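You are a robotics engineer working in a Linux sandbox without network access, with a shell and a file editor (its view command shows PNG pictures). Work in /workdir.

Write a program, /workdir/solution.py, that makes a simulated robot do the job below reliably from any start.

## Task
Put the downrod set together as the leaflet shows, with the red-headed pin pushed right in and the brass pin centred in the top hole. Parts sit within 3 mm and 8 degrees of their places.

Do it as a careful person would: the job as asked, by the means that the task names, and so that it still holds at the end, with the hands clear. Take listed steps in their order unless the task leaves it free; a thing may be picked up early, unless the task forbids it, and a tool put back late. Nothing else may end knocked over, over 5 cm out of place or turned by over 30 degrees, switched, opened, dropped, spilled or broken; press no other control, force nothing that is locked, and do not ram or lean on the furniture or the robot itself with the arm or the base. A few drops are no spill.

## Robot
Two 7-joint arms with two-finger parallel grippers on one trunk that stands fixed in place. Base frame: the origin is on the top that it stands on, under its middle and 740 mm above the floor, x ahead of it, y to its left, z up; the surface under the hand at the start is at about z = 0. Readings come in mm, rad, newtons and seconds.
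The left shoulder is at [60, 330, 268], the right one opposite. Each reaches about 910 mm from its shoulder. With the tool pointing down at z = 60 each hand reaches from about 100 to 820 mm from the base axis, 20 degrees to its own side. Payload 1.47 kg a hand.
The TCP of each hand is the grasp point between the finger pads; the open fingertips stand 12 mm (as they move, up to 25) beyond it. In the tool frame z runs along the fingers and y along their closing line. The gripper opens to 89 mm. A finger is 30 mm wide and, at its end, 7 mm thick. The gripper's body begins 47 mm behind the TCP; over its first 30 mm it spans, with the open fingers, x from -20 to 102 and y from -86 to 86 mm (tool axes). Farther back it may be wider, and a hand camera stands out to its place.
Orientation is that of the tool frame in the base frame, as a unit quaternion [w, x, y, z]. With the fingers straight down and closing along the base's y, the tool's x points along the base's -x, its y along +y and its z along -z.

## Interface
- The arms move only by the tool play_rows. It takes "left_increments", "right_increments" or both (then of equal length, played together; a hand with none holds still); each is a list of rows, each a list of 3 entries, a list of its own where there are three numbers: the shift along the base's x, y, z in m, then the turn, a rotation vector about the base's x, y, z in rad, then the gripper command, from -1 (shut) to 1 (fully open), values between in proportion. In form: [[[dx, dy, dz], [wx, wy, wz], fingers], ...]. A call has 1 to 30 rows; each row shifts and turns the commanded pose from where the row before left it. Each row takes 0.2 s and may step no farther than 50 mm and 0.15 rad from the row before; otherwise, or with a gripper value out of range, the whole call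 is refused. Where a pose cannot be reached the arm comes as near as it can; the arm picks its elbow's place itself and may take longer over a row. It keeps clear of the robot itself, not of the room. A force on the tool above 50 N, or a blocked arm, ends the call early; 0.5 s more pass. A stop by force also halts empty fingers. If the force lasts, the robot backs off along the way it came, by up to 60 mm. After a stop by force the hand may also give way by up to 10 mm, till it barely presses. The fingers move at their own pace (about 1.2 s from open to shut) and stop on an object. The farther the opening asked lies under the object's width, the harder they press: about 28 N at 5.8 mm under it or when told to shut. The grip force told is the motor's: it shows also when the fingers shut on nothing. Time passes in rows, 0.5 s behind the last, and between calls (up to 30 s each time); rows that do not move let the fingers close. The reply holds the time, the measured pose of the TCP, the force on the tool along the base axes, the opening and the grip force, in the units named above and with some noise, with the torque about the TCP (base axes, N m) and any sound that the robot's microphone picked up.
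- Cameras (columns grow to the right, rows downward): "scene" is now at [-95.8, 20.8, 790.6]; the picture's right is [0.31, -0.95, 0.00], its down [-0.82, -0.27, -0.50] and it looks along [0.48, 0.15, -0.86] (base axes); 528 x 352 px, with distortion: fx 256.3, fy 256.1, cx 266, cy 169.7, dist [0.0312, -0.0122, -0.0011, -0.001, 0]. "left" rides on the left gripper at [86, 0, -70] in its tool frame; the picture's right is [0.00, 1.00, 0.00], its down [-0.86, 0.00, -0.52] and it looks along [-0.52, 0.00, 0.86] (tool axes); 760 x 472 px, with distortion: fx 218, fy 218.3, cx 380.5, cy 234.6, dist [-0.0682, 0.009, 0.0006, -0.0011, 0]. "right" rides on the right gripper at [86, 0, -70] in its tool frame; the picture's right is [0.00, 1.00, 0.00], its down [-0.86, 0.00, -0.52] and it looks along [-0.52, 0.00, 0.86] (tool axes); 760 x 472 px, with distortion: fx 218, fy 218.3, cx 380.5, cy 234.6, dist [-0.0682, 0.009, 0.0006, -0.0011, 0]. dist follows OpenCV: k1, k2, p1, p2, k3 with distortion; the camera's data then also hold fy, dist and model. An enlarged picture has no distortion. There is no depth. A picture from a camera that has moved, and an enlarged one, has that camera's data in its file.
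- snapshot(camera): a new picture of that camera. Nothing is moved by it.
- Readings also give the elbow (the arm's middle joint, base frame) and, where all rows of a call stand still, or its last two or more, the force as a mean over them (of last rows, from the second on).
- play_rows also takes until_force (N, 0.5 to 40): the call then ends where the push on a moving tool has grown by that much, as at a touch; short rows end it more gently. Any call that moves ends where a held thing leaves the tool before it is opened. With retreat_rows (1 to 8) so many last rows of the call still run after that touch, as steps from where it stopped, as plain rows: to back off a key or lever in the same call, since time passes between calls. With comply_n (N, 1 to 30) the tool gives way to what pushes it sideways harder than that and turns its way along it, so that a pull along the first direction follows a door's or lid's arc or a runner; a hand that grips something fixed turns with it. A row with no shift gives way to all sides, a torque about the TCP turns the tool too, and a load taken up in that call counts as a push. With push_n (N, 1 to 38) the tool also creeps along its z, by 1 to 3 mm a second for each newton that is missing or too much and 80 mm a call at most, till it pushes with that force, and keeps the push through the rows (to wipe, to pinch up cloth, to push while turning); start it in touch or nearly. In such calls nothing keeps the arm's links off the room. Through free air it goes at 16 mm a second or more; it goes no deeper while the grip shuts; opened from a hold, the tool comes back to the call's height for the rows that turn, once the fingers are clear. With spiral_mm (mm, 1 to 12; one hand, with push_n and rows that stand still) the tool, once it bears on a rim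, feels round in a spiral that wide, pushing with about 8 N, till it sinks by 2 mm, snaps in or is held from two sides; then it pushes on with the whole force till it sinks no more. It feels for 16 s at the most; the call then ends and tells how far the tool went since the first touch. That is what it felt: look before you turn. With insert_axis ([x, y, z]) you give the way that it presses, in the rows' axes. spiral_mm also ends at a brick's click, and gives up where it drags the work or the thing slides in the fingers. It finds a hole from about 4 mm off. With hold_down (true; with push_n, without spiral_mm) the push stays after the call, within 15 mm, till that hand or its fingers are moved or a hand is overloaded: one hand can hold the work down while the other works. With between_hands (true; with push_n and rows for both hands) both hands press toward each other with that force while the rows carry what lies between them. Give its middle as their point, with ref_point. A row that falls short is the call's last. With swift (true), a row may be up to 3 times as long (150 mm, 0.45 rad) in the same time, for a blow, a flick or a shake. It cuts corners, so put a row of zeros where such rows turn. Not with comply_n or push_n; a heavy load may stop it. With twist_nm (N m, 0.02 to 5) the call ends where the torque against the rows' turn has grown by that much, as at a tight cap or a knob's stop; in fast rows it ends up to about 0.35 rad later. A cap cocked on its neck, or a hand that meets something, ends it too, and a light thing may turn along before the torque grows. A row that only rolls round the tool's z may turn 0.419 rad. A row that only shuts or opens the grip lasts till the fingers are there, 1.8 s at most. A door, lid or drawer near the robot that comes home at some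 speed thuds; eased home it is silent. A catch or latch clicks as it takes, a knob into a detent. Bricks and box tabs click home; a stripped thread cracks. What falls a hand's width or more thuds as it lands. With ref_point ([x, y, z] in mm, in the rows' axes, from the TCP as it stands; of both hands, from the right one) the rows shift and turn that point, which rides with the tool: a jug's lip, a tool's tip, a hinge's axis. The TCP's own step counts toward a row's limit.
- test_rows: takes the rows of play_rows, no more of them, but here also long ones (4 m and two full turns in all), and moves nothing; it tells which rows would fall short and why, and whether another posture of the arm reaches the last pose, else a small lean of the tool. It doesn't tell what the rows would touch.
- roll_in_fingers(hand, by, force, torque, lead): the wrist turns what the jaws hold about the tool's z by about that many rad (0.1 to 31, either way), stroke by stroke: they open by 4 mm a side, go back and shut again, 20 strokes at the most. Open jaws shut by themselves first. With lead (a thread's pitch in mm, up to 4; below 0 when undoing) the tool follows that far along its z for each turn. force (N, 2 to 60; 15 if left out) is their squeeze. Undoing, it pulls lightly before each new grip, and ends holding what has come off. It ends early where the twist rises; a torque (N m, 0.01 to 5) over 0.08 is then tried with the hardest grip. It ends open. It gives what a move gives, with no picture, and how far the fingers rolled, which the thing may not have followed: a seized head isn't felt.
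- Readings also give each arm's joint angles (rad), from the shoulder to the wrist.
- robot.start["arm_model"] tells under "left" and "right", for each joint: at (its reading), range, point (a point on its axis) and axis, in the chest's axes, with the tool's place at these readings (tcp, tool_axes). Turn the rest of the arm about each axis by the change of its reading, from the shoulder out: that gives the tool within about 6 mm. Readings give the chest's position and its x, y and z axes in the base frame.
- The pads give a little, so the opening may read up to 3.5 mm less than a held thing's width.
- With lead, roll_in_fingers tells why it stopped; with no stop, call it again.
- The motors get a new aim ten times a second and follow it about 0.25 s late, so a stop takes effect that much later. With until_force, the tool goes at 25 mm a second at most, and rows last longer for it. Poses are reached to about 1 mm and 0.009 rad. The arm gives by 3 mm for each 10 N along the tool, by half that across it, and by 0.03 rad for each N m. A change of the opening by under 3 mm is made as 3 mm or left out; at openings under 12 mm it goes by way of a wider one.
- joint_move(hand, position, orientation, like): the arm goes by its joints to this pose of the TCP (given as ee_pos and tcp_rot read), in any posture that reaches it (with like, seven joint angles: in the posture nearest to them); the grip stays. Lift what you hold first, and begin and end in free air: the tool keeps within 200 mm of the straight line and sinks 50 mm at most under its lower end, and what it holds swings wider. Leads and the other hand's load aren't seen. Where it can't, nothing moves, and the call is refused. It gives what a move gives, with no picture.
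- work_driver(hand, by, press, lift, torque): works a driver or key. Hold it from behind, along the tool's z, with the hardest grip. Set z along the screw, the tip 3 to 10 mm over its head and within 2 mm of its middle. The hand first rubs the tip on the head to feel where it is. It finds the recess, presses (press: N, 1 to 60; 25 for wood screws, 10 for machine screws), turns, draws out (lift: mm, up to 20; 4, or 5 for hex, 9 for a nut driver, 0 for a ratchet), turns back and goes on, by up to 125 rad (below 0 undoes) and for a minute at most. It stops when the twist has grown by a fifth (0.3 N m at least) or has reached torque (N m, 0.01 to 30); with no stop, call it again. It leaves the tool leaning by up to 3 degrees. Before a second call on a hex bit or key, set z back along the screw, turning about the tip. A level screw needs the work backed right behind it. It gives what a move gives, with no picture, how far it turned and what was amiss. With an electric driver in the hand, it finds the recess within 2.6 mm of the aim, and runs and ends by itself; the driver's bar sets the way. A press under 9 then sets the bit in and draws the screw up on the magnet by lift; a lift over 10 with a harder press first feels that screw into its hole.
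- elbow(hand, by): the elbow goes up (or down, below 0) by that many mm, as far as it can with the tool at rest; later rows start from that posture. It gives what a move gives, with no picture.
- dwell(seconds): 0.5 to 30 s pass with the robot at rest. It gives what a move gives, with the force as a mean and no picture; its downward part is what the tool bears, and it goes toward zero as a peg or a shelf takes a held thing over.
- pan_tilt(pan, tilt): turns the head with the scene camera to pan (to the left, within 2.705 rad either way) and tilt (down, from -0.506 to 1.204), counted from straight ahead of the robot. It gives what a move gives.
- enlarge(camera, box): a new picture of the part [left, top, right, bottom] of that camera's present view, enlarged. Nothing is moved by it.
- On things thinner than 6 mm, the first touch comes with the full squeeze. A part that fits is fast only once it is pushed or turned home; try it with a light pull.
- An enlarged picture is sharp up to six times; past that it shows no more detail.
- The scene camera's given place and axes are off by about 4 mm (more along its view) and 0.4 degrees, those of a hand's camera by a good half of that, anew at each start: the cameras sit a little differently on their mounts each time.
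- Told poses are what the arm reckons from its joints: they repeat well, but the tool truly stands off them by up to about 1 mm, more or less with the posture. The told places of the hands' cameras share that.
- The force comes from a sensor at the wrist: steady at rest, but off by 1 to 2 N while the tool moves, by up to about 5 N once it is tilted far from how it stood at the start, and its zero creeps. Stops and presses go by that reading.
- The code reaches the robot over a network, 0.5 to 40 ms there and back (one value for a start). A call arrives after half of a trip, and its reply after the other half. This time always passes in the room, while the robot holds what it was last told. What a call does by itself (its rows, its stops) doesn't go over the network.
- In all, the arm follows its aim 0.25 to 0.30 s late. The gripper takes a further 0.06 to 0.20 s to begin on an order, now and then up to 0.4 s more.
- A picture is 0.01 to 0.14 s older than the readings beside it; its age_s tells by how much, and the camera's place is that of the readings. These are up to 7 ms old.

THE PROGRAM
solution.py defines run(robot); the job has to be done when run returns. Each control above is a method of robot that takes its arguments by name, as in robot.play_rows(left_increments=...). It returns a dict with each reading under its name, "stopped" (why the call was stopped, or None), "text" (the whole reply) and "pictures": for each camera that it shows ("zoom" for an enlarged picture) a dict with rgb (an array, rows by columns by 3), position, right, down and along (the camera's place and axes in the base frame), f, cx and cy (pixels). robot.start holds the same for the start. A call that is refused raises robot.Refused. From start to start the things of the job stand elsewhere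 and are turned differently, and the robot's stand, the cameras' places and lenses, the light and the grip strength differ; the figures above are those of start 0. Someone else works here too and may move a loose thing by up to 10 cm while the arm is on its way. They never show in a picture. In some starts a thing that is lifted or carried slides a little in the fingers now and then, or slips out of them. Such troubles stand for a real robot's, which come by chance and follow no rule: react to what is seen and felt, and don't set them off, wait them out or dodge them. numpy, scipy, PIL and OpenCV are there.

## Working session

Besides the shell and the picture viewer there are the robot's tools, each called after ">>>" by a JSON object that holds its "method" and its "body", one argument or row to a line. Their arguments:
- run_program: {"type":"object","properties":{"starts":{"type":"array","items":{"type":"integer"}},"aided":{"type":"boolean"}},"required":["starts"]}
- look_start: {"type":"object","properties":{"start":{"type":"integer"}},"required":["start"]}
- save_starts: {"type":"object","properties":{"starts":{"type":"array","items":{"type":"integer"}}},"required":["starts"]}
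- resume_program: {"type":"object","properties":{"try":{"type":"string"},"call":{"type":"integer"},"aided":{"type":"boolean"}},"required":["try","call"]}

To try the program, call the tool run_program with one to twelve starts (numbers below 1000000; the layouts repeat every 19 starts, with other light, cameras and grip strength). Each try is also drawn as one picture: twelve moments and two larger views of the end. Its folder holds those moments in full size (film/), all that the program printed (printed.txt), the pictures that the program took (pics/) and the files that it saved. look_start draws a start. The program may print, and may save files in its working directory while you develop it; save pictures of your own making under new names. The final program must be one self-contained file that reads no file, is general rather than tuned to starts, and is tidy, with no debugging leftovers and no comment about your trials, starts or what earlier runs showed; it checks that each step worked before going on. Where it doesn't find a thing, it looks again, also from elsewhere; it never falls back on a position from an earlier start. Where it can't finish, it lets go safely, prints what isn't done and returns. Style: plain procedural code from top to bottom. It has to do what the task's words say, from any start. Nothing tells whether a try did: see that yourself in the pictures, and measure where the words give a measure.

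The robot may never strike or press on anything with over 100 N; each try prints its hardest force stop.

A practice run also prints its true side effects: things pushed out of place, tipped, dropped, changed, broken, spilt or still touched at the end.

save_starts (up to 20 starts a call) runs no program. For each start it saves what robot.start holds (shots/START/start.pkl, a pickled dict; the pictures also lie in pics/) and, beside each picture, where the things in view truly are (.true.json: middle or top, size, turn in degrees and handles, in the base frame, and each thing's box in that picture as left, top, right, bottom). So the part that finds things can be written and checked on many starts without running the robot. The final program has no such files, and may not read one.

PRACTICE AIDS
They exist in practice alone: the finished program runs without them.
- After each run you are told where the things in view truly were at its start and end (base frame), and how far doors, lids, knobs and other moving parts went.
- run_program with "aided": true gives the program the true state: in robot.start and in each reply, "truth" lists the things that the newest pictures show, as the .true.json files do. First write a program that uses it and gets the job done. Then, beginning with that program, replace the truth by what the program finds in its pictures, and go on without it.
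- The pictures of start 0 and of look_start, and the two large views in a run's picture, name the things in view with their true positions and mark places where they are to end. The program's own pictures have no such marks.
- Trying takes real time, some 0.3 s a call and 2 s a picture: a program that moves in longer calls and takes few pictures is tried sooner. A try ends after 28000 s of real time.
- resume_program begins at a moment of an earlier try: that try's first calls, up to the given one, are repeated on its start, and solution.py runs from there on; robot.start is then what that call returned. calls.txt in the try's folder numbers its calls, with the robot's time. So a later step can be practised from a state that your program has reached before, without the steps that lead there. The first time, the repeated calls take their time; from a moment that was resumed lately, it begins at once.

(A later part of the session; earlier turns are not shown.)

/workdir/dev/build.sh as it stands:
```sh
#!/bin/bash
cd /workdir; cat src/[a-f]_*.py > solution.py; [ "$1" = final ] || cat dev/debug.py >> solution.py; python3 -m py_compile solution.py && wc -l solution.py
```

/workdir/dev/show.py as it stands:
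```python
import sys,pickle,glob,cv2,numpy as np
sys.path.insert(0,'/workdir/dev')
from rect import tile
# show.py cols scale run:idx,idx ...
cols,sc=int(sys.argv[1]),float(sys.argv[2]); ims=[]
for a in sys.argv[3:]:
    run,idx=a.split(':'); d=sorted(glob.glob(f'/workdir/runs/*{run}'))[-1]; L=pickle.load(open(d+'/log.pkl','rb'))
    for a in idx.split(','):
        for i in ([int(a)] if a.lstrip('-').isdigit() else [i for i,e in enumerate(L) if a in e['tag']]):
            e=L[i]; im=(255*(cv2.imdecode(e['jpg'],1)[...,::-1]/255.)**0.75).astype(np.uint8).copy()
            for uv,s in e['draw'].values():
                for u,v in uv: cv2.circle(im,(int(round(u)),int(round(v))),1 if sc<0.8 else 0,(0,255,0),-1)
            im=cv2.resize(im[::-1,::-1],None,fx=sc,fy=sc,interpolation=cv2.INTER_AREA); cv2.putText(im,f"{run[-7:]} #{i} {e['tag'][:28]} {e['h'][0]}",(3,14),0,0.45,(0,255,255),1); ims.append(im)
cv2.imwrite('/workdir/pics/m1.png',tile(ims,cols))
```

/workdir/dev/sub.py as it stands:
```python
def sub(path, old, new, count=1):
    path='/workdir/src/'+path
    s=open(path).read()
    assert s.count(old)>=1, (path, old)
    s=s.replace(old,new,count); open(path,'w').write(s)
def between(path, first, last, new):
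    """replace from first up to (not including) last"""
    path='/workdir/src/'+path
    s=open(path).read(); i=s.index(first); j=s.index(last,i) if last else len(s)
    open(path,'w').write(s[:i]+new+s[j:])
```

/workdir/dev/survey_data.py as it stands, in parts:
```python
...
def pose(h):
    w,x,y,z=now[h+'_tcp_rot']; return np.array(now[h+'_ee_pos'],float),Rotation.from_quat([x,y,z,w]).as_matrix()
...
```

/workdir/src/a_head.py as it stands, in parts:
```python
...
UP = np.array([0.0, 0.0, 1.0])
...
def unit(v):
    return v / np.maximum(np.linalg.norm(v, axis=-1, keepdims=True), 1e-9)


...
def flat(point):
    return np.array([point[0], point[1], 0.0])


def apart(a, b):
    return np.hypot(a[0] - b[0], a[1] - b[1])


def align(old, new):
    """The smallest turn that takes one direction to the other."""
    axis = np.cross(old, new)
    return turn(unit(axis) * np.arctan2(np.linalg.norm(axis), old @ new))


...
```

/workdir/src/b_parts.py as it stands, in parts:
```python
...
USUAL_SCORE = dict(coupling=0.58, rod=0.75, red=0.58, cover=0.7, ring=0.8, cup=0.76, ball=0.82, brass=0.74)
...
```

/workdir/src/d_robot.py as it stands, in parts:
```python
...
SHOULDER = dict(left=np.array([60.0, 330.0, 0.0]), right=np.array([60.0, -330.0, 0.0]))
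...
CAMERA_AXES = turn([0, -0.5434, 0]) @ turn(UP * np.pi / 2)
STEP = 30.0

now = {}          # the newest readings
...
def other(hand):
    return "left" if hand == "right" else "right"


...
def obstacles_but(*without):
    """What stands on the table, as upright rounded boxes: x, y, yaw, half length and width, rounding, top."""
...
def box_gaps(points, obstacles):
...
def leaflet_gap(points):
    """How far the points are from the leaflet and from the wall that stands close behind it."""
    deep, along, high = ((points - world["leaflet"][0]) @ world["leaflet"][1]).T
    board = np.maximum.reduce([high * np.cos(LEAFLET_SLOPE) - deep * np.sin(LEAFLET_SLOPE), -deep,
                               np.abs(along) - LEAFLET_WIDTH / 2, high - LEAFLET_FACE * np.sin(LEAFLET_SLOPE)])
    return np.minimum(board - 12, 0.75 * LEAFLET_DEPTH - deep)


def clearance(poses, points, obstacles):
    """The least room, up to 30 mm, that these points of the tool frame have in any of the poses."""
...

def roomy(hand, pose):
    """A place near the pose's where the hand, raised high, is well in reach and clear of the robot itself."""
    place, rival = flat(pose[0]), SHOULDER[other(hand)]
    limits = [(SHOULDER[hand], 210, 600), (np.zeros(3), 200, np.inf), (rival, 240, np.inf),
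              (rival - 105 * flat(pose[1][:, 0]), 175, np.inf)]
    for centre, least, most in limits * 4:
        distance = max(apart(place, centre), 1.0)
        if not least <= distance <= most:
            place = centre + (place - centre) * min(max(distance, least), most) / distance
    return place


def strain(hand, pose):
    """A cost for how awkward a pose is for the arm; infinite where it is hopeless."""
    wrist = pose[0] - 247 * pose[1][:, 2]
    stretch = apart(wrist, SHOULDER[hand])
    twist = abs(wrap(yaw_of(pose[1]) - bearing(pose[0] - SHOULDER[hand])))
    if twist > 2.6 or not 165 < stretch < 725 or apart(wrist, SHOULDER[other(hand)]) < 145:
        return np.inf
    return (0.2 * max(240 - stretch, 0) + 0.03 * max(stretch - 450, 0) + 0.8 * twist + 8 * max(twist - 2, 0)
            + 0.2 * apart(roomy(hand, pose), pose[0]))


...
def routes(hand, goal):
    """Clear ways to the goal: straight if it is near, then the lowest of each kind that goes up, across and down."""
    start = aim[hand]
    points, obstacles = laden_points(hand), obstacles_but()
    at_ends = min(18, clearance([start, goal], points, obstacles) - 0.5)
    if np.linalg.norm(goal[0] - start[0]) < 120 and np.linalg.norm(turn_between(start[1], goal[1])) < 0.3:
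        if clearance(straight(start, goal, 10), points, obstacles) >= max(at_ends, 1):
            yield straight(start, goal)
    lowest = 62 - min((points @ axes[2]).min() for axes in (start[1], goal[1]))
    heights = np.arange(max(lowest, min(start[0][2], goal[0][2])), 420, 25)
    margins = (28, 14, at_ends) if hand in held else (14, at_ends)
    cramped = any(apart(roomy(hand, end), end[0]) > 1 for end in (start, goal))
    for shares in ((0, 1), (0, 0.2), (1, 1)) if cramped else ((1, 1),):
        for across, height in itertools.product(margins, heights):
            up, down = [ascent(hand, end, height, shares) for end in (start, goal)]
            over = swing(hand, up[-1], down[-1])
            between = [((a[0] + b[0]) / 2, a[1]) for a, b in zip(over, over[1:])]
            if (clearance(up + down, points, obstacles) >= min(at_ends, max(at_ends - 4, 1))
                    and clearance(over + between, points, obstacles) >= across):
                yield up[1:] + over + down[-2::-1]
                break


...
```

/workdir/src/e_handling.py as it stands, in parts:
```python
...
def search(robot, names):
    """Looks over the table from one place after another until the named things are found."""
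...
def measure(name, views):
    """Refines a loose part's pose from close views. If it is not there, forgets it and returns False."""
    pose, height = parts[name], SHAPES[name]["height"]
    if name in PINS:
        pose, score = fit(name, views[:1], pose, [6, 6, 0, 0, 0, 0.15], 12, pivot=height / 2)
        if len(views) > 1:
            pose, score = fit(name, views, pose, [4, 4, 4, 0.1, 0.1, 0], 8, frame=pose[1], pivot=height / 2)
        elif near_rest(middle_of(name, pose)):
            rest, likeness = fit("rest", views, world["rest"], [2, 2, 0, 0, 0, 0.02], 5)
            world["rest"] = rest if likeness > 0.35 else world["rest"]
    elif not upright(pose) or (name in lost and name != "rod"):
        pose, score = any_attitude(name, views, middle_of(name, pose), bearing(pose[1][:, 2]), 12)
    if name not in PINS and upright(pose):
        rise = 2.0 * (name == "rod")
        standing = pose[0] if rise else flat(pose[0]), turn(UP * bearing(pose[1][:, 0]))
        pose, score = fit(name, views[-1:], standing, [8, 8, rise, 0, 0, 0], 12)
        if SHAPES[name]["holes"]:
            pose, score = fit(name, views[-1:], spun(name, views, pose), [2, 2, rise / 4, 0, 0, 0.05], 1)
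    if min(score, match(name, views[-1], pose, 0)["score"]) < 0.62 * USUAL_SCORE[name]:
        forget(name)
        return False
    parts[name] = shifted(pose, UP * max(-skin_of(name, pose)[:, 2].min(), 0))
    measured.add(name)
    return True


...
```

View /workdir/runs/026_start36/film.png

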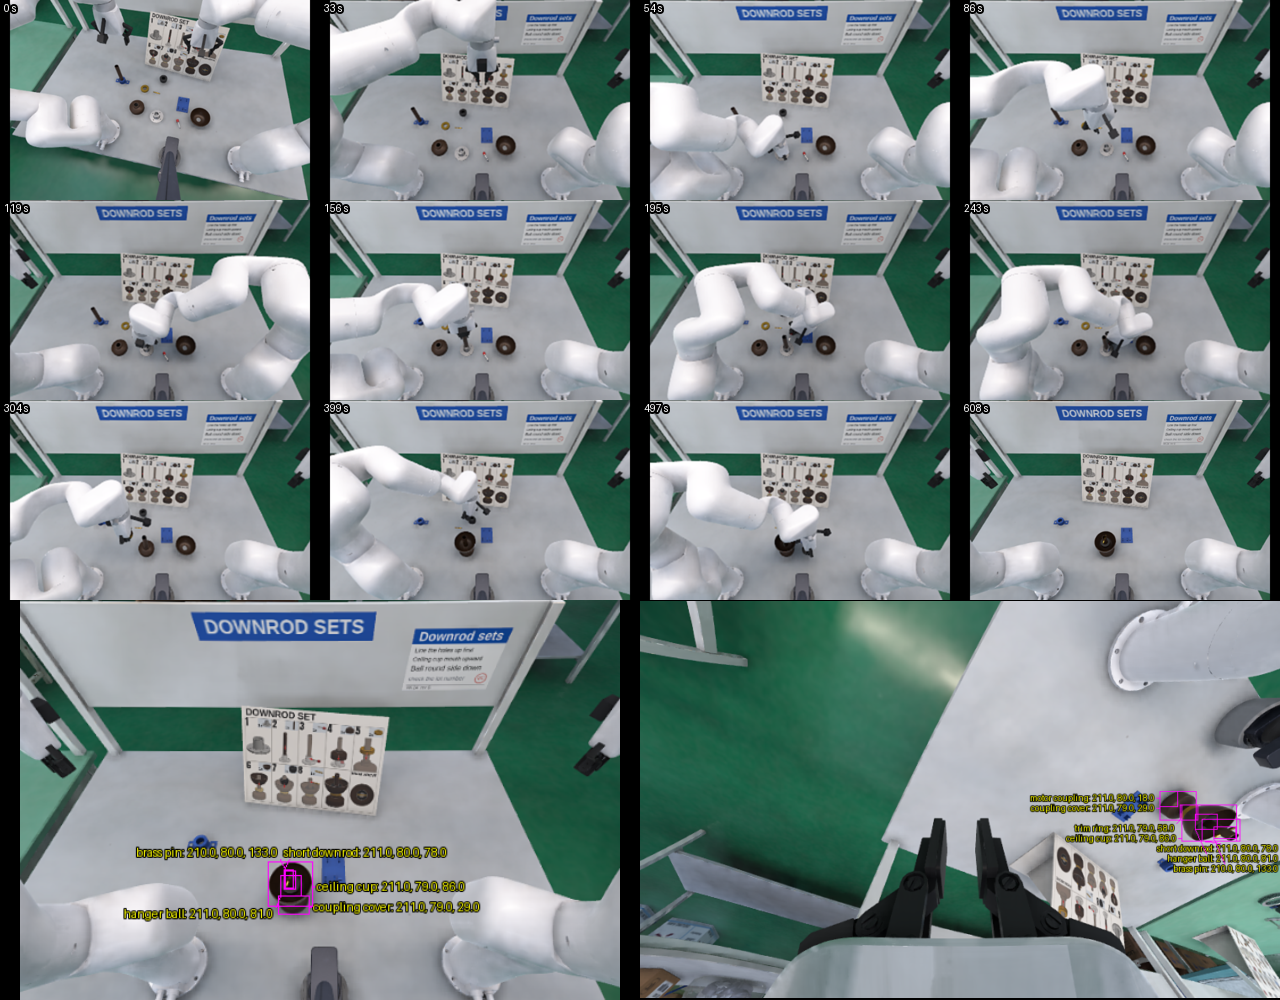

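```bash
cd /workdir && awk '$1>442 && $1<500' runs/026_start36/log.txt | cut -c1-170 | grep -v "scan #" | head -16; echo ======; awk '/== STEP ball/{f=1} f' runs/026_start34/log.txt | grep -E "attitude|SETBACK|take ball|fit ball|put_down|unreach|no way" | cut -c1-170 | head -70
```

```text
 442.2 l recover<run 4 [ 272.9 -165.4  279.9] yaw -60 lean 73 F [0.1, 1.9, -0.3] w 56.8 q [-1.1 -0.1  2.4  2.6  0.3 -0.8 -0.1]  
 451.4 l unwind<park 10 [350.3  -0.6 380.2] yaw -49 lean 0 F [0.2, -0.3, -0.4] w 19.5 q [ 1.1 -0.1 -0.3  1.7 -0.   1.5  0. ]  
 458.9 l park<search 27 [370.7 547.6 339.5] yaw 150 lean 0 F [0.3, -0.3, -0.6] w 19.5 q [-0.1 -0.4 -0.4  2.1 -0.2  1.4  2.1]  
 465.0 r search<recover 21 [ 277.4 -172.   262. ] yaw 0 lean 0 F [0.0, -0.3, -0.4] w 20.0 q [ 0.6 -0.7  0.1  2.6  0.   1.3  0.6]  
 465.0 == STEP ball
 473.9 r park<approach 21 [ 371.2 -548.2  341.5] yaw -150 lean 1 F [0.3, -0.3, -0.7] w 20.0 q [-0.4 -0.3 -0.2  2.  -0.1  1.4  2.1]  
 481.7 l approach<close_in 31 [258.   -5.8 184.4] yaw -75 lean 0 F [0.3, -0.4, -0.4] w 64.3 q [ 1.  -0.2  0.   2.4  0.   1.  -0.3]  
 481.7   attitude ball measure<close_in # [82] 0.66 mid [202.75 -22.31  19.86] axis [-0.  0.  1.]
 481.7   fit ball measure<close_in # [82] 0.70 at [200.99 -20.8    0.  ] d [-1.82  1.55  0.  ] rot [0. 0. 0.] yaw -4.7
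 490.1 l approach<close_in 4 [200.7 -20.6  86.1] yaw -75 lean 0 F [0.1, -0.3, -0.4] w 64.3 q [ 1.1 -0.1  0.1  2.6  0.   0.6 -0.1]  
 490.1   attitude ball measure<close_in # [82, 83] 0.62 mid [201.71 -21.52  16.85] axis [-0.    0.01  1.  ]
 490.1   fit ball measure<close_in # [83] 0.61 at [201.41 -20.23   0.  ] d [-0.34  1.44  0.  ] rot [0. 0. 0.] yaw 1.5
 490.1   take ball {'cost': 3.4, 'room': 11.8, 'direct': 1.0}
 496.8 l move<take 1 [202.2 -20.9  85.9] yaw -75 lean 0 F [0.2, -0.4, -0.5] w 64.3 q [ 1.1 -0.1  0.1  2.6  0.   0.6 -0.1]  
 499.6 l feel<take 9 [201.9 -20.7  41.2] yaw -75 lean 0 F [0.2, 0.0, -0.4] w 64.3 q [ 1.1  0.1  0.1  2.6 -0.   0.5 -0.1]  
======
 498.3   fit ball measure<close_in # [74] 0.65 at [382.27  -9.31   0.  ] d [-0.29  0.02  0.  ] rot [0. 0. 0.] yaw 0.0
 501.1   fit ball measure<close_in # [75] 0.62 at [381.93  -9.12   0.  ] d [-0.34  0.19  0.  ] rot [0. 0. 0.] yaw 0.0
 501.1   take ball {'cost': 0.0, 'room': 23.6, 'direct': 1.0}
 508.9 !! SETBACK the hanger ball slipped out of the fingers
 511.3   attitude ball find_fallen<scan # [76] 0.78 mid [390.26   2.4   20.18] axis [ 0.18 -0.23  0.96]
 515.7   attitude ball find_fallen<scan # [77] 0.75 mid [391.68   0.85  14.87] axis [-0.02  0.01  1.  ]
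 515.7   attitude ball measure<close_in # [78] 0.48 mid [391.18  -1.33  18.79] axis [-0.02  0.01  1.  ]
 515.7   fit ball measure<close_in # [78] 0.63 at [391.24   0.66   0.  ] d [-0.28  2.13  0.  ] rot [0. 0. 0.] yaw -7.1
 524.5   attitude ball measure<close_in # [78, 79] 0.63 mid [391.41   0.07  16.15] axis [-0.01  0.01  1.  ]
 524.5   fit ball measure<close_in # [79] 0.63 at [390.73   0.78   0.  ] d [-0.83  0.83  0.  ] rot [0. 0. 0.] yaw -1.2
 524.5   take ball {'cost': 0.0, 'room': 26.0, 'direct': 1.0}
 538.5 !! SETBACK the hanger ball slipped out of the fingers
 540.3   attitude ball find_fallen<scan # [80] 0.77 mid [421.37   2.7   15.45] axis [ 0.01  0.   -1.  ]
 547.7   attitude ball find_fallen<scan # [81] 0.70 mid [420.54   3.07  15.74] axis [ 0.   -0.01 -1.  ]
 547.7   attitude ball measure<close_in # [82] 0.60 mid [420.8   3.3  15.9] axis [-0. -0. -1.]
 557.1   attitude ball measure<close_in # [82, 83] 0.61 mid [421.26   2.89  14.57] axis [-0. -0. -1.]
 557.1   take ball {'cost': 85.5, 'room': 22.9, 'direct': 0.0}
 569.7   fit ball put_down<fetch # [84] 0.66 at [421.32   2.85  74.4 ] d [ 0.44  0.26 -0.03] rot [0.38 0.29 0.  ] yaw -0.1
 569.7   fit ball put_down<fetch # [84] 0.35 at [426.41   3.61  70.84] d [-4.63  1.02 -6.44] rot [-0.   -2.15 -0.  ] yaw -0.1
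 569.7   fit ball put_down<fetch # [84] 0.14 at [424.81   3.69  56.03] d [-2.94  1.05 -1.64] rot [-0.03 -0.16 -0.  ] yaw -0.1
 569.7   fit ball put_down<fetch # [84] 0.41 at [423.99   2.85  73.72] d [0.79 0.26 0.45] rot [ 0.35 -1.32 -0.  ] yaw -0.1
 569.7   fit ball put_down<fetch # [84] 0.26 at [428.06   3.69  67.58] d [-3.24  1.09 -3.38] rot [ 0.08 -1.86 -0.  ] yaw -0.1
 569.7   fit ball put_down<fetch # [84] 0.15 at [423.65   1.34  53.37] d [ 1.24 -1.31  0.79] rot [-0.08  0.47  0.  ] yaw -0.1
 569.7   fit ball put_down<fetch # [84] 0.49 at [419.21   2.8   74.53] d [-0.46  0.2  -0.33] rot [0.19 0.87 0.  ] yaw -0.1
 569.7   fit ball put_down<fetch # [84] 0.29 at [428.3    2.36  70.7 ] d [-9.54 -0.23 -6.45] rot [ 0.08 -2.61 -0.  ] yaw -0.1
 569.7   fit ball put_down<fetch # [84] 0.14 at [421.34   2.25  55.89] d [-2.49 -0.39 -1.68] rot [ 0.01 -0.78 -0.  ] yaw -0.1
 569.7   fit ball put_down<fetch # [84] 0.28 at [427.35   2.78  72.83] d [1.85 0.2  0.37] rot [ 0.03  0.13 -0.  ] yaw -0.0
 569.7   fit ball put_down<fetch # [84] 0.30 at [430.49   3.14  64.05] d [-1.23  0.54 -0.83] rot [-0.06 -2.5  -0.  ] yaw -0.0
 569.7   fit ball put_down<fetch # [84] 0.29 at [436.42   3.05  55.5 ] d [-7.12  0.44 -2.25] rot [ 0.33 -2.66 -0.  ] yaw -0.1
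 569.7   fit ball put_down<fetch # [84] 0.29 at [414.13   2.76  74.19] d [ 0.18  0.15 -0.92] rot [ 0.3  -1.15 -0.  ] yaw -0.1
 569.7   fit ball put_down<fetch # [84] 0.19 at [419.82   0.42  66.53] d [-5.47 -2.2  -3.23] rot [-0.01 -3.57 -0.  ] yaw -0.2
 569.7   fit ball put_down<fetch # [84] 0.15 at [424.12   4.36  58.4 ] d [-9.72  1.73 -5.07] rot [ 0.16 -4.5  -0.  ] yaw -0.1
 569.7   unreachable (row 27: the arm would meet the robot's body/30) left [340.86 147.72  30.48] yaw 15 lean 72
 576.0 l put_down<fetch 18 [349.9 160.   85.4] yaw -90 lean 72 F [1.5, -0.6, 1.8] w 45.5 q [-0.   0.2 -0.1  2.7  1.4  1.3 -2.9]  
 576.0   fit ball put_down<fetch # [85] 0.68 at [349.35 164.69  87.34] d [-0.01  0.01 -0.  ] rot [ 0.01 -0.05 -0.  ] yaw 90.8
 577.3 l move<put_down 1 [350.1 159.6  80.5] yaw -90 lean 72 F [1.9, -0.4, 1.5] w 45.5 q [-0.   0.2 -0.1  2.7  1.4  1.3 -2.9]  
 580.3 l feel<put_down 10 [349.6 159.5  30.2] yaw -90 lean 72 F [1.3, -0.1, 1.8] w 45.5 q [-0.   0.4 -0.1  2.6  1.4  1.3 -3. ]  
 589.4   attitude ball find_fallen<scan # [86] 0.66 mid [359.75 159.53  44.79] axis [-0.19 -0.98 -0.11]
 599.1   attitude ball find_fallen<scan # [87] 0.70 mid [352.04 156.46  25.21] axis [-0.13 -0.97  0.2 ]
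 599.1   attitude ball measure<close_in # [88] 0.50 mid [351.63 156.22  26.02] axis [-0.13 -0.97  0.19]
 609.8   attitude ball find_fallen<scan # [89] 0.62 mid [362.85 158.07  47.54] axis [-0.19 -0.98  0.11]
 617.0   attitude ball find_fallen<scan # [90] 0.77 mid [353.16 162.48  34.01] axis [-0.13 -0.97  0.2 ]
 625.6   attitude ball find_fallen<scan # [91] 0.71 mid [352.48 156.72  24.46] axis [-0.13 -0.97  0.2 ]
 625.6   attitude ball measure<close_in # [92] 0.55 mid [351.52 155.74  27.01] axis [-0.13 -0.97  0.19]
 635.0   attitude ball find_fallen<scan # [93] 0.65 mid [356.91 158.56  34.07] axis [-0.12 -0.98  0.16]
 643.7   attitude ball find_fallen<scan # [94] 0.72 mid [352.93 157.39  23.66] axis [-0.13 -0.97  0.2 ]
 643.7   attitude ball measure<close_in # [95] 0.50 mid [352.34 156.74  25.3 ] axis [-0.14 -0.97  0.18]
 653.2   attitude ball find_fallen<scan # [96] 0.69 mid [360.82 160.32  44.32] axis [-0.19 -0.98 -0.06]
 660.0   attitude ball find_fallen<scan # [97] 0.69 mid [352.69 157.06  24.75] axis [-0.13 -0.97  0.2 ]
 660.0   attitude ball measure<close_in # [98] 0.53 mid [351.93 156.27  26.59] axis [-0.13 -0.97  0.19]
 669.5   attitude ball find_fallen<scan # [99] 0.67 mid [359.58 160.32  42.76] axis [-0.19 -0.98 -0.08]
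 676.3   attitude ball find_fallen<scan # [100] 0.69 mid [352.51 156.73  24.7 ] axis [-0.13 -0.97  0.2 ]
 676.3   attitude ball find_fallen<scan # [100] 0.46 mid [346.   146.73  29.85] axis [ 0.71  0.66 -0.23]
 676.3   attitude ball measure<close_in # [101] 0.50 mid [351.89 156.31  25.78] axis [-0.13 -0.97  0.18]
 687.8   attitude ball find_fallen<scan # [102] 0.60 mid [355.83 159.08  28.03] axis [-0.28 -0.95  0.14]
 693.9   attitude ball find_fallen<scan # [103] 0.77 mid [353.26 162.18  33.39] axis [-0.13 -0.97  0.2 ]
 702.6   attitude ball find_fallen<scan # [104] 0.71 mid [352.67 156.77  24.53] axis [-0.13 -0.97  0.2 ]
 702.6   attitude ball measure<close_in # [105] 0.49 mid [352.11 156.17  26.2 ] axis [-0.12 -0.97  0.18]
 711.6   attitude ball find_fallen<scan # [106] 0.64 mid [357.29 158.62  35.66] axis [-0.12 -0.98  0.16]
 711.6   attitude ball find_fallen<scan # [106] 0.49 mid [ 316.38 -106.93   21.19] axis [-0.22 -0.71  0.66]
 720.0   attitude ball find_fallen<scan # [107] 0.77 mid [353.19 162.01  32.93] axis [-0.13 -0.97  0.2 ]
 728.6   attitude ball find_fallen<scan # [108] 0.71 mid [352.49 156.73  25.08] axis [-0.14 -0.97  0.2 ]
 728.6   attitude ball measure<close_in # [109] 0.50 mid [352.34 157.03  24.84] axis [-0.15 -0.97  0.19]
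 728.6 !! SETBACK could not get to the hanger ball
 736.0   attitude ball find_fallen<scan # [110] 0.71 mid [353.06 157.22  23.96] axis [-0.13 -0.97  0.21]
 740.0   attitude ball find_fallen<scan # [111] 0.72 mid [352.78 156.72  24.19] axis [-0.13 -0.97  0.2 ]
 740.0   attitude ball measure<close_in # [112] 0.52 mid [351.94 155.82  26.32] axis [-0.12 -0.97  0.19]
 749.8   attitude ball find_fallen<scan # [113] 0.65 mid [356.83 158.48  33.8 ] axis [-0.12 -0.98  0.16]
 758.8   attitude ball find_fallen<scan # [114] 0.71 mid [352.37 156.55  25.3 ] axis [-0.13 -0.97  0.2 ]
 758.8   attitude ball measure<close_in # [115] 0.56 mid [351.7  155.84  26.97] axis [-0.12 -0.97  0.19]
```

```bash
cd /workdir && python3 dev/show.py 4 0.5 026_start34:83,84,85,88,92,95,98,87 && awk '$1>758' runs/026_start34/log.txt | grep -E "attitude|SETBACK|take ball|put_down<fetch [0-9]|feel<put|unreach|no way|STEP" | cut -c1-170 | head -30
```

```text
 758.8   attitude ball find_fallen<scan # [114] 0.71 mid [352.37 156.55  25.3 ] axis [-0.13 -0.97  0.2 ]
 758.8   attitude ball measure<close_in # [115] 0.56 mid [351.7  155.84  26.97] axis [-0.12 -0.97  0.19]
 768.3   attitude ball find_fallen<scan # [116] 0.68 mid [360.59 160.28  45.32] axis [-0.22 -0.97 -0.06]
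 775.2   attitude ball find_fallen<scan # [117] 0.70 mid [352.11 156.5   25.29] axis [-0.13 -0.97  0.2 ]
 775.2   attitude ball measure<close_in # [118] 0.49 mid [351.79 156.45  25.8 ] axis [-0.13 -0.97  0.18]
 785.0   attitude ball find_fallen<scan # [119] 0.72 mid [361.94 160.29  43.41] axis [-0.18 -0.98 -0.03]
 791.9   attitude ball find_fallen<scan # [120] 0.71 mid [352.3  156.58  24.81] axis [-0.13 -0.97  0.2 ]
 791.9   attitude ball measure<close_in # [121] 0.49 mid [352.09 156.6   25.03] axis [-0.13 -0.97  0.18]
 801.9   attitude ball find_fallen<scan # [122] 0.65 mid [358.2  158.56  38.2 ] axis [-0.12 -0.98  0.14]
 801.9   attitude ball find_fallen<scan # [122] 0.47 mid [ 319.75 -107.25   22.12] axis [-0.22 -0.72  0.66]
 810.9   attitude ball find_fallen<scan # [123] 0.58 mid [353.32 158.35  22.68] axis [ 0.17 -0.48 -0.86]
 810.9   attitude ball measure<close_in # [124] 0.53 mid [353.82 158.76  19.72] axis [-0.13 -0.97  0.2 ]
 818.3   attitude ball measure<close_in # [124, 125] 0.62 mid [353.01 157.6   22.91] axis [-0.13 -0.97  0.18]
 818.3   take ball {'cost': 6.8, 'room': 30.0, 'direct': 0.0}
 834.9 l put_down<fetch 13 [347.3 161.9  89.7] yaw -77 lean 53 F [1.0, -0.4, 2.2] w 44.1 q [ 1.3 -0.6 -1.2  2.9  1.2  0.3 -2.4]  
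 840.8 l feel<put_down 11 [347.8 161.8  34.7] yaw -77 lean 53 F [1.5, -0.4, 1.8] w 44.1 q [ 0.7  0.1 -0.5  2.8  1.7  0.9 -2.8]  
 851.4   take ball {'cost': 0.0, 'room': 30.0, 'direct': 1.0}
 881.7 == STEP brass
```

View /workdir/pics/m1.png

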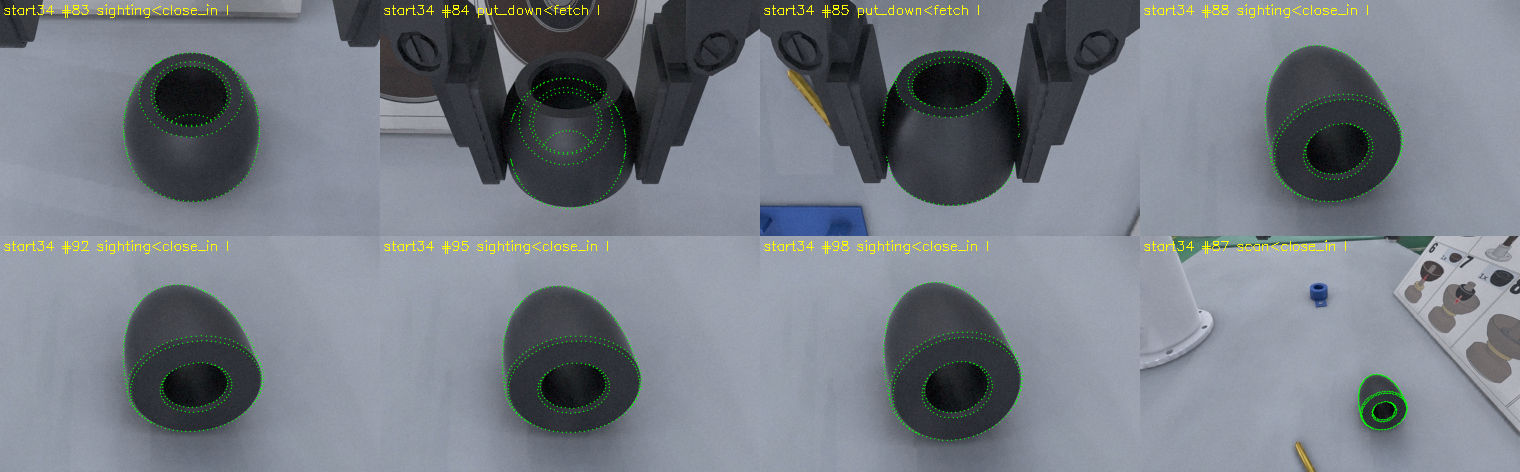

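```bash
cd /workdir && sed -n 175,330p src/c_vision.py
```

```text
    """The pose turned about its z so that its drillings lie on those seen in the last view.

    Between two ways a quarter turn apart, as the coupling's screw holes allow, all the views decide."""
    options = [(pose[0], pose[1] @ turn(UP * angle)) for angle in np.radians(np.arange(0, 180, 2))]
    best = max(options, key=lambda option: hole_evidence(name, views[-1], option))
    return best if name == "rod" else quartered(views, best)


def quartered(views, pose):
    options = [pose, (pose[0], pose[1] @ turn(UP * np.pi / 2))]
    placed = [[fit("coupling", [view], option, [4, 4, 0, 0, 0, 0.02], 4)[0] for view in views] for option in options]
    scores = [sum(hole_evidence("coupling", view, seen) for view, seen in zip(views, poses)) for poses in placed]
    return options[np.argmax(scores)]


# ---------------------------------------------------------------- finding things on the table

MAP_CORNER, MAP_CELL = np.array([-20.0, -720.0]), 1.5


def leaflet_face(u, v):
    """Points of the leaflet's face, u to the left and v up from the middle of its lower edge."""
    return np.stack([v * np.cos(LEAFLET_SLOPE), u, v * np.sin(LEAFLET_SLOPE)], -1)


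def find_leaflet(view):
    """The pose of the middle of the leaflet's lower edge (x into the board), and the likeness."""
    dark = np.array([[".+#".index(c) for c in row] for row in LEAFLET_PRINT], float)
    row, column = (np.indices(dark.shape).reshape(2, -1) + 0.5) / np.array(dark.shape)[:, None]
    face = leaflet_face(LEAFLET_WIDTH * (0.5 - column), LEAFLET_FACE * (1 - row))
    wanted = unit(dark.mean() - dark.ravel())
    grey = view["rgb"].mean(2).astype(np.float32)
    middle, span = np.array([500.0, 0.0, 0.0]), np.array([300.0, 560.0, 1.2])
    for step, blur in ((16.0, 3.0), (4.0, 1.5)):
        image = cv2.GaussianBlur(grey, (0, 0), blur)
        places = middle[:2] + block((-span[0], span[0]), (-span[1], span[1]), gap=step)
        results = []
        for yaw in middle[2] + np.arange(-span[2], span[2] + 1e-6, step / 160):
            seen = sample(image, project(view, np.insert(places, 2, 0, 1)[:, None] + face @ turn(UP * yaw).T))
            seen -= seen.mean(1, keepdims=True)
            likeness = seen @ wanted / np.hypot(np.linalg.norm(seen, axis=1), 100)
            results.append((likeness.max(), *places[likeness.argmax()], yaw))
        score, *middle = max(results)
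        span = np.array([24.0, 24.0, 0.15])
    return (flat(middle), turn(UP * middle[2])), score


def blot(mask, view, points, margin):
    """Clears from a picture's mask what the hull of these points covers."""
    hull = cv2.convexHull(np.clip(project(view, points), -2e4, 2e4).astype(np.int32))
    cv2.fillConvexPoly(mask, hull, 0)
    cv2.polylines(mask, [hull], True, 0, 2 * margin)


def open_table(view):
    """A mask of the picture without the leaflet, the robot's feet and what is far away."""
    height, width = view["rgb"].shape[:2]
    ground = on_plane(view, np.dstack(np.meshgrid(np.arange(width), np.arange(height))), 0)
    mask = ((np.abs(ground[..., 0] - 350) < 370) & (np.abs(ground[..., 1]) < 720)).astype(np.uint8)
    origin, axes = world["leaflet"]
    mask[((ground - origin) @ axes)[..., 0] > LEAFLET_DEPTH] = 0
    corners = leaflet_face(*block((-LEAFLET_WIDTH / 2, LEAFLET_WIDTH / 2), (0, LEAFLET_FACE), gap=60).T)
    blot(mask, view, origin + np.vstack([corners, corners * [1, 1, 0]]) @ axes.T, 6)
    for foot in (*SHOULDER.values(), np.zeros(3)):
        blot(mask, view, foot + circle(62, 0, 16), 1)
    for name, pose in view["screens"].items():
        blot(mask, view, skin_of(name, pose), 2)
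    for side in (1, -1):
        pad = block((-17, 17), (0, 16), (-20, fingertip(view["gap"]) + 1), gap=50) + [0, view["gap"] / 2, 0]
        blot(mask, view, view["tool"][0] + (pad * [1, side, 1]) @ view["tool"][1].T, 2)
    return mask


def colours(view, mask):
    """Masks of the colours of the parts, judged against the bare table."""
    rgb = cv2.GaussianBlur(view["rgb"].astype(np.float32), (0, 0), 0.8) + 4
    pale = (mask > 0) & (rgb.min(2) > 0.65 * rgb.max(2)) & (rgb.mean(2) > 0.6 * np.percentile(rgb, 70))
    table = np.median(rgb[pale], 0) if pale.sum() > 500 else np.median(rgb, (0, 1))
    r, g, b = np.moveaxis(rgb / table, 2, 0)
    light = (r + g + b) / 3
    found = dict(red=(r > 1.6 * g) & (r > 1.6 * b) & (r > 0.5),
                 gold=(g > 1.35 * b) & (r > 1.55 * b) & (r < 1.55 * g) & (r > 0.4),
                 blue=(b > 1.5 * r) & (b > 1.2 * g))
    plain = ~(found["red"] | found["gold"] | found["blue"])
    found.update(dark=plain & (light < 0.7) & (g < 1.3 * r), pale=plain & (light > 0.6))
    return {name: (where & (mask > 0)).astype(np.uint8) for name, where in found.items()}


def circle_mean(layers, view, radius, z):
    """For each place on the map, the mean of the layers round a level circle over that place.

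    The layers show the picture as cast on the table; each point takes the one for its direction."""
    grow = view["eye"][2] / (view["eye"][2] - z)
    offsets = np.round(circle(radius * grow / MAP_CELL, 0, 32)).astype(int)
    total = sum(np.roll(layers[k // 2 % len(layers)], -offset[:2], (0, 1)) for k, offset in enumerate(offsets))
    under = (view["eye"][1::-1] - MAP_CORNER[::-1]) / MAP_CELL
    back = np.column_stack([grow * np.eye(2), (1 - grow) * under])
    return cv2.warpAffine(total / 32, back, total.shape[::-1], flags=cv2.INTER_LINEAR | cv2.WARP_INVERSE_MAP)


def find_standing(view, mask, tints, names):
    """Candidates (score, name, pose) for the parts that stand on the table."""
    cells = MAP_CORNER + MAP_CELL * np.moveaxis(np.indices((500, 960)), 0, -1)
    pixels = project(view, np.insert(cells, 2, 0, -1))
    gradient = gradients(sample(view["rgb"], pixels), 1.0)
    valid = cv2.erode(sample(mask, pixels), np.ones((5, 5), np.uint8))
    rims = [valid * soft(edge_across(gradient, np.sin(a), np.cos(a))).astype(np.float32)
            for a in (np.arange(8) + 0.25) * np.pi / 8]
    candidates = []
    for name in names:
        sign = SIGNS[name]
        tint = [sample(tints[sign["colour"]], pixels).astype(np.float32)]
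        likeness = (np.mean([circle_mean(rims, view, *rim) for rim in sign["rims"]], 0)
                    * np.mean([circle_mean(tint, view, *face) for face in sign["faces"]], 0) ** 2)
        for _ in range(3):
            cell = np.unravel_index(likeness.argmax(), likeness.shape)
            if likeness[cell] < 0.1:
                break
            pose, score = fit(name, [view], (flat(cells[cell]), LEVEL), [3, 3, 0, 0, 0, 0], 2)
            candidates.append((np.sqrt(score * likeness[cell]), name, pose))
            cv2.circle(likeness, (int(cell[1]), int(cell[0])), 20, 0, -1)
    return candidates


def blobs(view, mask, z):
    """The mask's patches as points on the level z, the largest first."""
    count, labels, stats, _ = cv2.connectedComponentsWithStats(cv2.dilate(mask, np.ones((3, 3), np.uint8)))
    order = [k for k in 1 + np.argsort(-stats[1:, cv2.CC_STAT_AREA]) if stats[k, cv2.CC_STAT_AREA] > 20]
    return [on_plane(view, np.argwhere((labels == k) & (mask > 0))[:, ::-1], z) for k in order[:6]]


def find_rod(view, tints):
    """Candidates (score, name, pose) for the rod from its blue holder, for pictures in which its top is unclear."""
    candidates = []
    for patch in blobs(view, tints["blue"], 15):
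        pose, score = fit("rod", [view], (flat(patch.mean(0)), LEVEL), [5, 5, 0, 0, 0, 0], 12)
        pixels = project(view, pose[0] + np.arange(45, 120, 10)[:, None] * UP)
        dark = (in_picture(view, pixels) * sample(tints["dark"], pixels)).mean()
        candidates.append((0.8 * np.sqrt(score) * min(dark / 0.8, 1), "rod", pose))
    return candidates


def lying(name, point, yaw):
    """The pose of a pin that lies with the middle of its coloured part at this point."""
    direction = unit(heading(yaw) + UP * (0.11 if name == "red" else 0))
    return point - direction * (43 if name == "red" else 21), axes_along(direction)


def find_pin(view, tint, name):
    """Candidates (score, name, pose) for a pin, from the patches of its colour."""
    candidates = []
    for patch in blobs(view, tint, 6.5 if name == "red" else 3.0):
        middle, size, angle = cv2.minAreaRect(patch[:, :2].astype(np.float32))
        if not (8 < max(size) < 32 if name == "red" else 15 < max(size) < 58 and min(size) < 18):
            continue
        point = np.array([*middle, patch[0, 2]])
```

```bash
cd /workdir && python3 - <<'E'
import re,glob,collections,numpy as np
D=collections.defaultdict(list)
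for f in glob.glob('runs/02[3-6]_start*/log.txt'):
    last=None
    L=open(f).read().split('\n')
    for i,l in enumerate(L):
        m=re.search(r'fit (\w+) (\w+)<\w+ # (\[[\d, ]+\]) ([\d.]+)',l)
        if m:
            key=(f,m[1],m[2],m[3])
            D[key].append(float(m[4]))
S=collections.defaultdict(list)
for (f,n,c,v),s in D.items():
    c={'measure_load':'load','put_down':'load'}.get(c,c)
    S[(n,c)].append(max(s) if c in('load','pin_offset') else s[-1])
for k in sorted(S):
    s=np.sort(S[k]); print(k,len(s),'low',s[:7],'med',np.median(s))
E
grep -n -B9 -A8 "closed to" runs/026_start28/log.txt | cut -c1-150 | grep -v "^.*move<"; grep -n -B8 -A8 "closed to" runs/026_start29/log.txt | cut -c1-170 | grep -v "^.*move<"
```

```text
('ball', 'check_seat') 33 low [0.55 0.57 0.57 0.57 0.57 0.57 0.58] med 0.63
('ball', 'load') 44 low [0.6  0.6  0.61 0.61 0.62 0.62 0.62] med 0.66
('ball', 'measure') 78 low [0.05 0.56 0.57 0.58 0.58 0.58 0.58] med 0.65
('brass', 'load') 74 low [0.7  0.73 0.73 0.73 0.73 0.74 0.74] med 0.78
('brass', 'measure') 153 low [0.61 0.62 0.62 0.62 0.65 0.65 0.65] med 0.72
('brass', 'pin_offset') 35 low [0.77 0.79 0.79 0.8  0.8  0.8  0.81] med 0.83
('coupling', 'measure') 85 low [0.05 0.06 0.36 0.41 0.42 0.42 0.42] med 0.62
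('coupling', 'refit_coupling') 550 low [0.58 0.6  0.61 0.61 0.61 0.61 0.61] med 0.7
('cover', 'check_seat') 34 low [0.54 0.54 0.55 0.56 0.56 0.57 0.57] med 0.59
('cover', 'load') 34 low [0.58 0.61 0.62 0.62 0.62 0.63 0.63] med 0.655
('cover', 'measure') 80 low [0.11 0.55 0.56 0.56 0.56 0.57 0.57] med 0.615
('cup', 'check_seat') 33 low [0.77 0.78 0.8  0.8  0.8  0.81 0.81] med 0.82
('cup', 'load') 37 low [0.6  0.63 0.63 0.63 0.64 0.64 0.64] med 0.69
('cup', 'measure') 72 low [0.12 0.68 0.69 0.7  0.7  0.71 0.71] med 0.75
('red', 'load') 118 low [0.42 0.43 0.5  0.51 0.51 0.51 0.52] med 0.62
('red', 'measure') 115 low [0.41 0.42 0.42 0.43 0.44 0.45 0.45] med 0.57
('red', 'pin_offset') 35 low [0.59 0.63 0.64 0.65 0.65 0.65 0.66] med 0.72
('rest', 'measure') 67 low [0.3  0.3  0.32 0.33 0.33 0.33 0.34] med 0.49
('ring', 'check_seat') 34 low [0.67 0.69 0.69 0.7  0.7  0.71 0.71] med 0.73
('ring', 'load') 34 low [0.68 0.71 0.71 0.72 0.72 0.73 0.73] med 0.75
('ring', 'measure') 82 low [0.07 0.67 0.67 0.67 0.68 0.69 0.69] med 0.73
('rod', 'load') 68 low [0.69 0.71 0.72 0.72 0.73 0.73 0.73] med 0.765
('rod', 'measure') 70 low [0.68 0.68 0.69 0.69 0.71 0.71 0.71] med 0.745
('rod', 'refit_rod') 687 low [0.43 0.43 0.46 0.46 0.46 0.47 0.48] med 0.69
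221- 375.0 l approach<close_in 7 [276.5 116.2 206.2] yaw -60 lean 0 F [-0.3, 0.2, -0.2] w 24.5 q [ 0.7 -0.6  0.1  2.6  0.   1.1 -0.3]  
222- 375.0   scan # 58 {'cup': [184.0, 62.0], 'brass': [306.0, 57.0]} (array([ 291.83, -125.02]), 0)
223- 375.0   fit cup measure<close_in # [59] 0.79 at [184.34  62.46   0.  ] d [0.08 0.08 0.  ] rot [0. 0. 0.] yaw 0.0
224- 378.1 l approach<close_in 4 [223.9  86.2 106.1] yaw -60 lean 0 F [-0.2, 0.0, -0.1] w 24.5 q [ 0.8 -0.4  0.2  2.8  0.1  0.7 -0.2]  
225- 378.1   fit cup measure<close_in # [60] 0.77 at [184.23  62.52   0.  ] d [-0.11  0.06  0.  ] rot [0. 0. 0.] yaw 0.0
226- 378.1   take cup {'cost': 0.0, 'room': 30.0, 'direct': 1.0}
228- 382.7 l feel<take 10 [224.8  86.   61.3] yaw -60 lean 0 F [-0.3, 0.0, -0.3] w 24.5 q [ 0.8 -0.3  0.2  2.9  0.1  0.5 -0.1]  
229- 384.5 l grip<take 2 [224.8  86.   61.3] yaw -60 lean 0 F [-0.4, 0.0, -0.2] w 0.0 q [ 0.8 -0.3  0.2  2.9  0.1  0.5 -0.1]  
230: 384.5 !! SETBACK the fingers closed to 0 mm, not on the ceiling cup
231- 386.5 l grip<retreat 2 [224.8  86.   61.2] yaw -60 lean 0 F [-0.3, -0.1, -0.3] w 24.0 q [ 0.8 -0.3  0.2  2.9  0.1  0.5 -0.1]  
233- 390.5 l recover<run 6 [223.9  85.9 280.1] yaw -60 lean 0 F [-0.1, -0.1, -0.2] w 24.0 q [ 0.8 -0.7  0.1  2.5  0.1  1.3 -0.2]  
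234- 390.5   scan # 61 {'cup': [128.0, 76.0], 'brass': [306.0, 57.0]} (array([ 291.83, -125.02]), 0)
235- 390.5 == STEP cup
236- 393.2 l approach<close_in 3 [219.8 129.4 206.1] yaw -60 lean 0 F [-0.2, 0.0, -0.1] w 24.0 q [ 0.8 -0.8  0.1  2.7  0.1  1.2 -0.2]  
237- 393.2   scan # 62 {'cup': [128.0, 76.0], 'brass': [306.0, 57.0]} (array([ 291.83, -125.02]), 0)
238- 393.2   fit cup measure<close_in # [63] 0.78 at [127.92  75.62   0.  ] d [-0.15 -0.05  0.  ] rot [0. 0. 0.] yaw 0.0
77- 160.0   fit red measure<close_in # [22] 0.49 at [354.42 -17.27   1.8 ] d [0.24 0.06 0.  ] rot [-0.   -0.    0.49] yaw 91.8
78- 162.7 l approach<close_in 4 [352.7  36.4  72.8] yaw -88 lean 0 F [-0.2, 0.3, -0.2] w 24.8 q [ 1.   0.1 -0.2  2.4  0.   0.6 -0.8]  
79- 162.7   fit red measure<close_in # [22] 0.50 at [354.26 -17.5    2.68] d [-0.16 -0.23  0.  ] rot [-0.    0.   -0.01] yaw 91.8
80- 162.7   fit red measure<close_in # [22, 23] 0.53 at [355.39 -17.49   2.78] d [-0.11 -1.13 -0.02] rot [-1.22  0.02  0.  ] yaw 91.8
81- 162.7   take red {'cost': 0.0, 'room': 30.0, 'direct': 1.0}
83- 167.4 l feel<take 10 [352.4  36.1  28.4] yaw -87 lean 0 F [-0.1, 0.2, -0.1] w 24.8 q [ 1.   0.2 -0.2  2.5  0.1  0.5 -0.8]  
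84- 169.3 l grip<take 2 [352.5  36.   28.4] yaw -87 lean 0 F [-0.4, 0.2, -0.4] w 0.0 q [ 1.   0.2 -0.2  2.5  0.1  0.5 -0.8]  
85: 169.3 !! SETBACK the fingers closed to 0 mm, not on the red-headed pin
86- 171.2 l grip<retreat 2 [352.5  36.   28.4] yaw -87 lean 0 F [-0.2, 0.2, -0.4] w 24.8 q [ 1.   0.2 -0.2  2.5  0.1  0.5 -0.8]  
88- 175.3 l recover<run 8 [352.2  35.7 280.1] yaw -87 lean 0 F [-0.2, 0.4, -0.4] w 24.8 q [ 1.  -0.2 -0.2  2.1 -0.   1.2 -0.7]  
89- 175.3   scan # 24 {'ring': [119.0, 199.0], 'red': [314.0, 48.0], 'brass': [261.0, -54.0]} (array([ 289.69, -124.76]), 0)
90- 175.3 == STEP red
91- 175.3   no way left [259.3   86.21 171.9 ] yaw 30 strain 1 room -2.9 from room 30.0
92- 180.7 l approach<close_in 16 [319.  -18.1 171.3] yaw 30 lean 0 F [-0.1, 0.4, -0.2] w 24.8 q [ 0.9 -0.   0.   2.3  0.   0.9  1.5]  
93- 180.7   scan # 25 {'cover': [400.0, -132.0], 'red': [314.0, 49.0], 'brass': [261.0, -53.0]} (array([ 289.69, -124.76]), 0)
```

```bash
cd /workdir && sed -n 330,384p src/c_vision.py
```

```text
        point = np.array([*middle, patch[0, 2]])
        yaws = np.arange(0, 360, 10) if name == "red" else angle + 90 * (size[1] > size[0]) + np.arange(-8, 9, 4)
        poses = [lying(name, point, yaw) for yaw in np.radians(yaws)]
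        pose = max(poses, key=lambda pose: match(name, view, pose, 3)["score"])
        pose, score = fit(name, [view], pose, [3, 3, 0, 0, 0, 0.1], 3, pivot=SHAPES[name]["height"] / 2)
        candidates.append((score, name, pose))
    return candidates


def find_rest(view, blue):
    """The pose of the pin rest if all of it shows in the picture."""
    for patch in blobs(view, blue, REST_BLOCKS[0][4]):
        middle, size, angle = cv2.minAreaRect(patch[:, :2].astype(np.float32))
        if 82 < max(size) < 105 and 56 < min(size) < 78:
            yaw = np.radians(angle + 90 * (size[1] > size[0]))
            return max((fit("rest", [view], (flat(middle), turn(UP * (yaw + half))), [3, 3, 0, 0, 0, 0.05], 6)
                        for half in (0, np.pi)), key=lambda result: result[1])[0]
    return None


def any_attitude(name, views, point, yaw, reach):
    """The pose and score of a part that may lie any way round, seen in line with this point."""
    shape, view = SHAPES[name], views[-1]
    slopes = np.radians((-25, -12, 0, 12, 25) if name == "rod" else (-65, -40, -15, 10, 35, 60))
    yaws = yaw + np.radians((-6, 0, 6) if name == "rod" else np.arange(0, 360, 30))
    attitudes = [axes_along(heading(a) + np.tan(slope) * UP) for slope in slopes for a in yaws]
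    poses = []
    for axes in attitudes + [LEVEL, turn([np.pi, 0, 0])]:
        middle = axes[:, 2] * shape["height"] / 2
        z = middle[2] - (shape["skin"] @ axes[2]).min()
        poses.append((view["eye"] + (point - view["eye"]) * (view["eye"][2] - z) / (view["eye"][2] - point[2]) - middle,
                      axes))
    poses.sort(key=lambda pose: -match(name, view, pose, reach)["score"])
    spread = [10, 10, 3 * len(views), 0.2, 0.2, 0.2]
    pose, score = max((fit(name, views, pose, spread, reach, pivot=shape["height"] / 2) for pose in poses[:6]),
                      key=lambda result: result[1])
    return reversed_pose(name, pose) if name in ("rod", "ring") and pose[1][2, 2] < 0 else pose, score


def find_fallen(view, mask, tint, name):
    """Candidates (score, name, pose) for a part in any attitude, from the edges that the mask leaves."""
    gradient = gradients(view["rgb"], 1.0)
    busy = mask * (gradient[..., 0] + gradient[..., 2] > 0.04).astype(np.uint8)
    across = max(2 * SHAPES[name]["radius"], SHAPES[name]["height"])
    candidates = []
    for patch in blobs(view, cv2.morphologyEx(busy, cv2.MORPH_CLOSE, np.ones((11, 11), np.uint8)), 15):
        middle, size, angle = cv2.minAreaRect(patch[:, :2].astype(np.float32))
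        if 0.55 * across < max(size) < 1.7 * across and min(size) > 0.7 * SHAPES[name]["radius"]:
            yaw = np.radians(angle + 90 * (size[1] > size[0]))
            pose, score = any_attitude(name, [view], np.array([*middle, 15]), yaw, 0.2 * across)
            pixels = project(view, skin_of(name, pose))
            coloured = sample(cv2.dilate(tint * mask, np.ones((5, 5), np.uint8)), pixels).mean()
            shown = (in_picture(view, pixels) * sample(mask, pixels)).mean()
            candidates.append((score * min(coloured / 0.7, 1) * min(shown / 0.85, 1) ** 2, name, pose))
    return candidates
```

```bash
cd /workdir && PYTHONPATH=dev python3 - <<'E'
from sub import *
sub('d_robot.py','''def roomy(hand, pose):''','''def wrist_room(hand, poses):
    """The least room of the forearm's end. It stands out beside the tool's axis and comes low where the tool leans."""
    ends = []
    for origin, axes in poses:
        wrist = origin - WRIST * axes[:, 2]
        if axes[2, 2] > -0.96:
            ends.append(wrist + align(-UP, axes[:, 2]) @ unit(flat(SHOULDER[hand] - wrist)) * 76)
    if not ends:
        return np.inf
    ends = np.array(ends)
    return min(ends[:, 2].min(), leaflet_gap(ends).min(), box_gaps(ends, obstacles_but()).min()) - 55


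def roomy(hand, pose):''')
sub('d_robot.py','''    wrist = pose[0] - 247 * pose[1][:, 2]
''','''    wrist = pose[0] - WRIST * pose[1][:, 2]
''')
sub('d_robot.py','''    if twist > 2.6 or not 165 < stretch < 725 or apart(wrist, SHOULDER[other(hand)]) < 145:
''','''    if (twist > 2.6 or not 165 < stretch < 725 or apart(wrist, SHOULDER[other(hand)]) < 145
            or wrist_room(hand, [pose]) < 10):
''')
sub('d_robot.py','STEP = 30.0\n','WRIST = 247.0     # how far the wrist is behind the TCP\nSTEP = 30.0       # how far a hand travels in one row\n')
sub('d_robot.py','''                    and clearance(over + between, points, obstacles) >= across):
''','''                    and clearance(over + between, points, obstacles) >= across
                    and wrist_room(hand, up + over + down) >= min(20, wrist_room(hand, [start, goal]) - 3)):
''')
sub('e_handling.py','< 0.62 * USUAL_SCORE[name]:','< 0.5 * USUAL_SCORE[name]:')
E
dev/build.sh; grep -n "stopped in row" runs/026_start36/log.txt | head -1 | cut -c1-50; grep -E " (40[4-6]|412)\.[0-9] s" runs/026_start36/calls.txt; grep -E " (39[0-9])\.[0-9] s" runs/026_start36/calls.txt | head -3
```

```text
2082 solution.py
232: 370.0 l move<back_off 3 [423.3 114.4  86.2] y
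273 404.7 s play_rows
274 406.3 s play_rows
275 406.3 s enlarge
276 406.7 s test_rows
277 412.6 s play_rows
278 412.6 s test_rows
268 391.3 s test_rows
269 392.9 s play_rows
270 392.9 s enlarge
```

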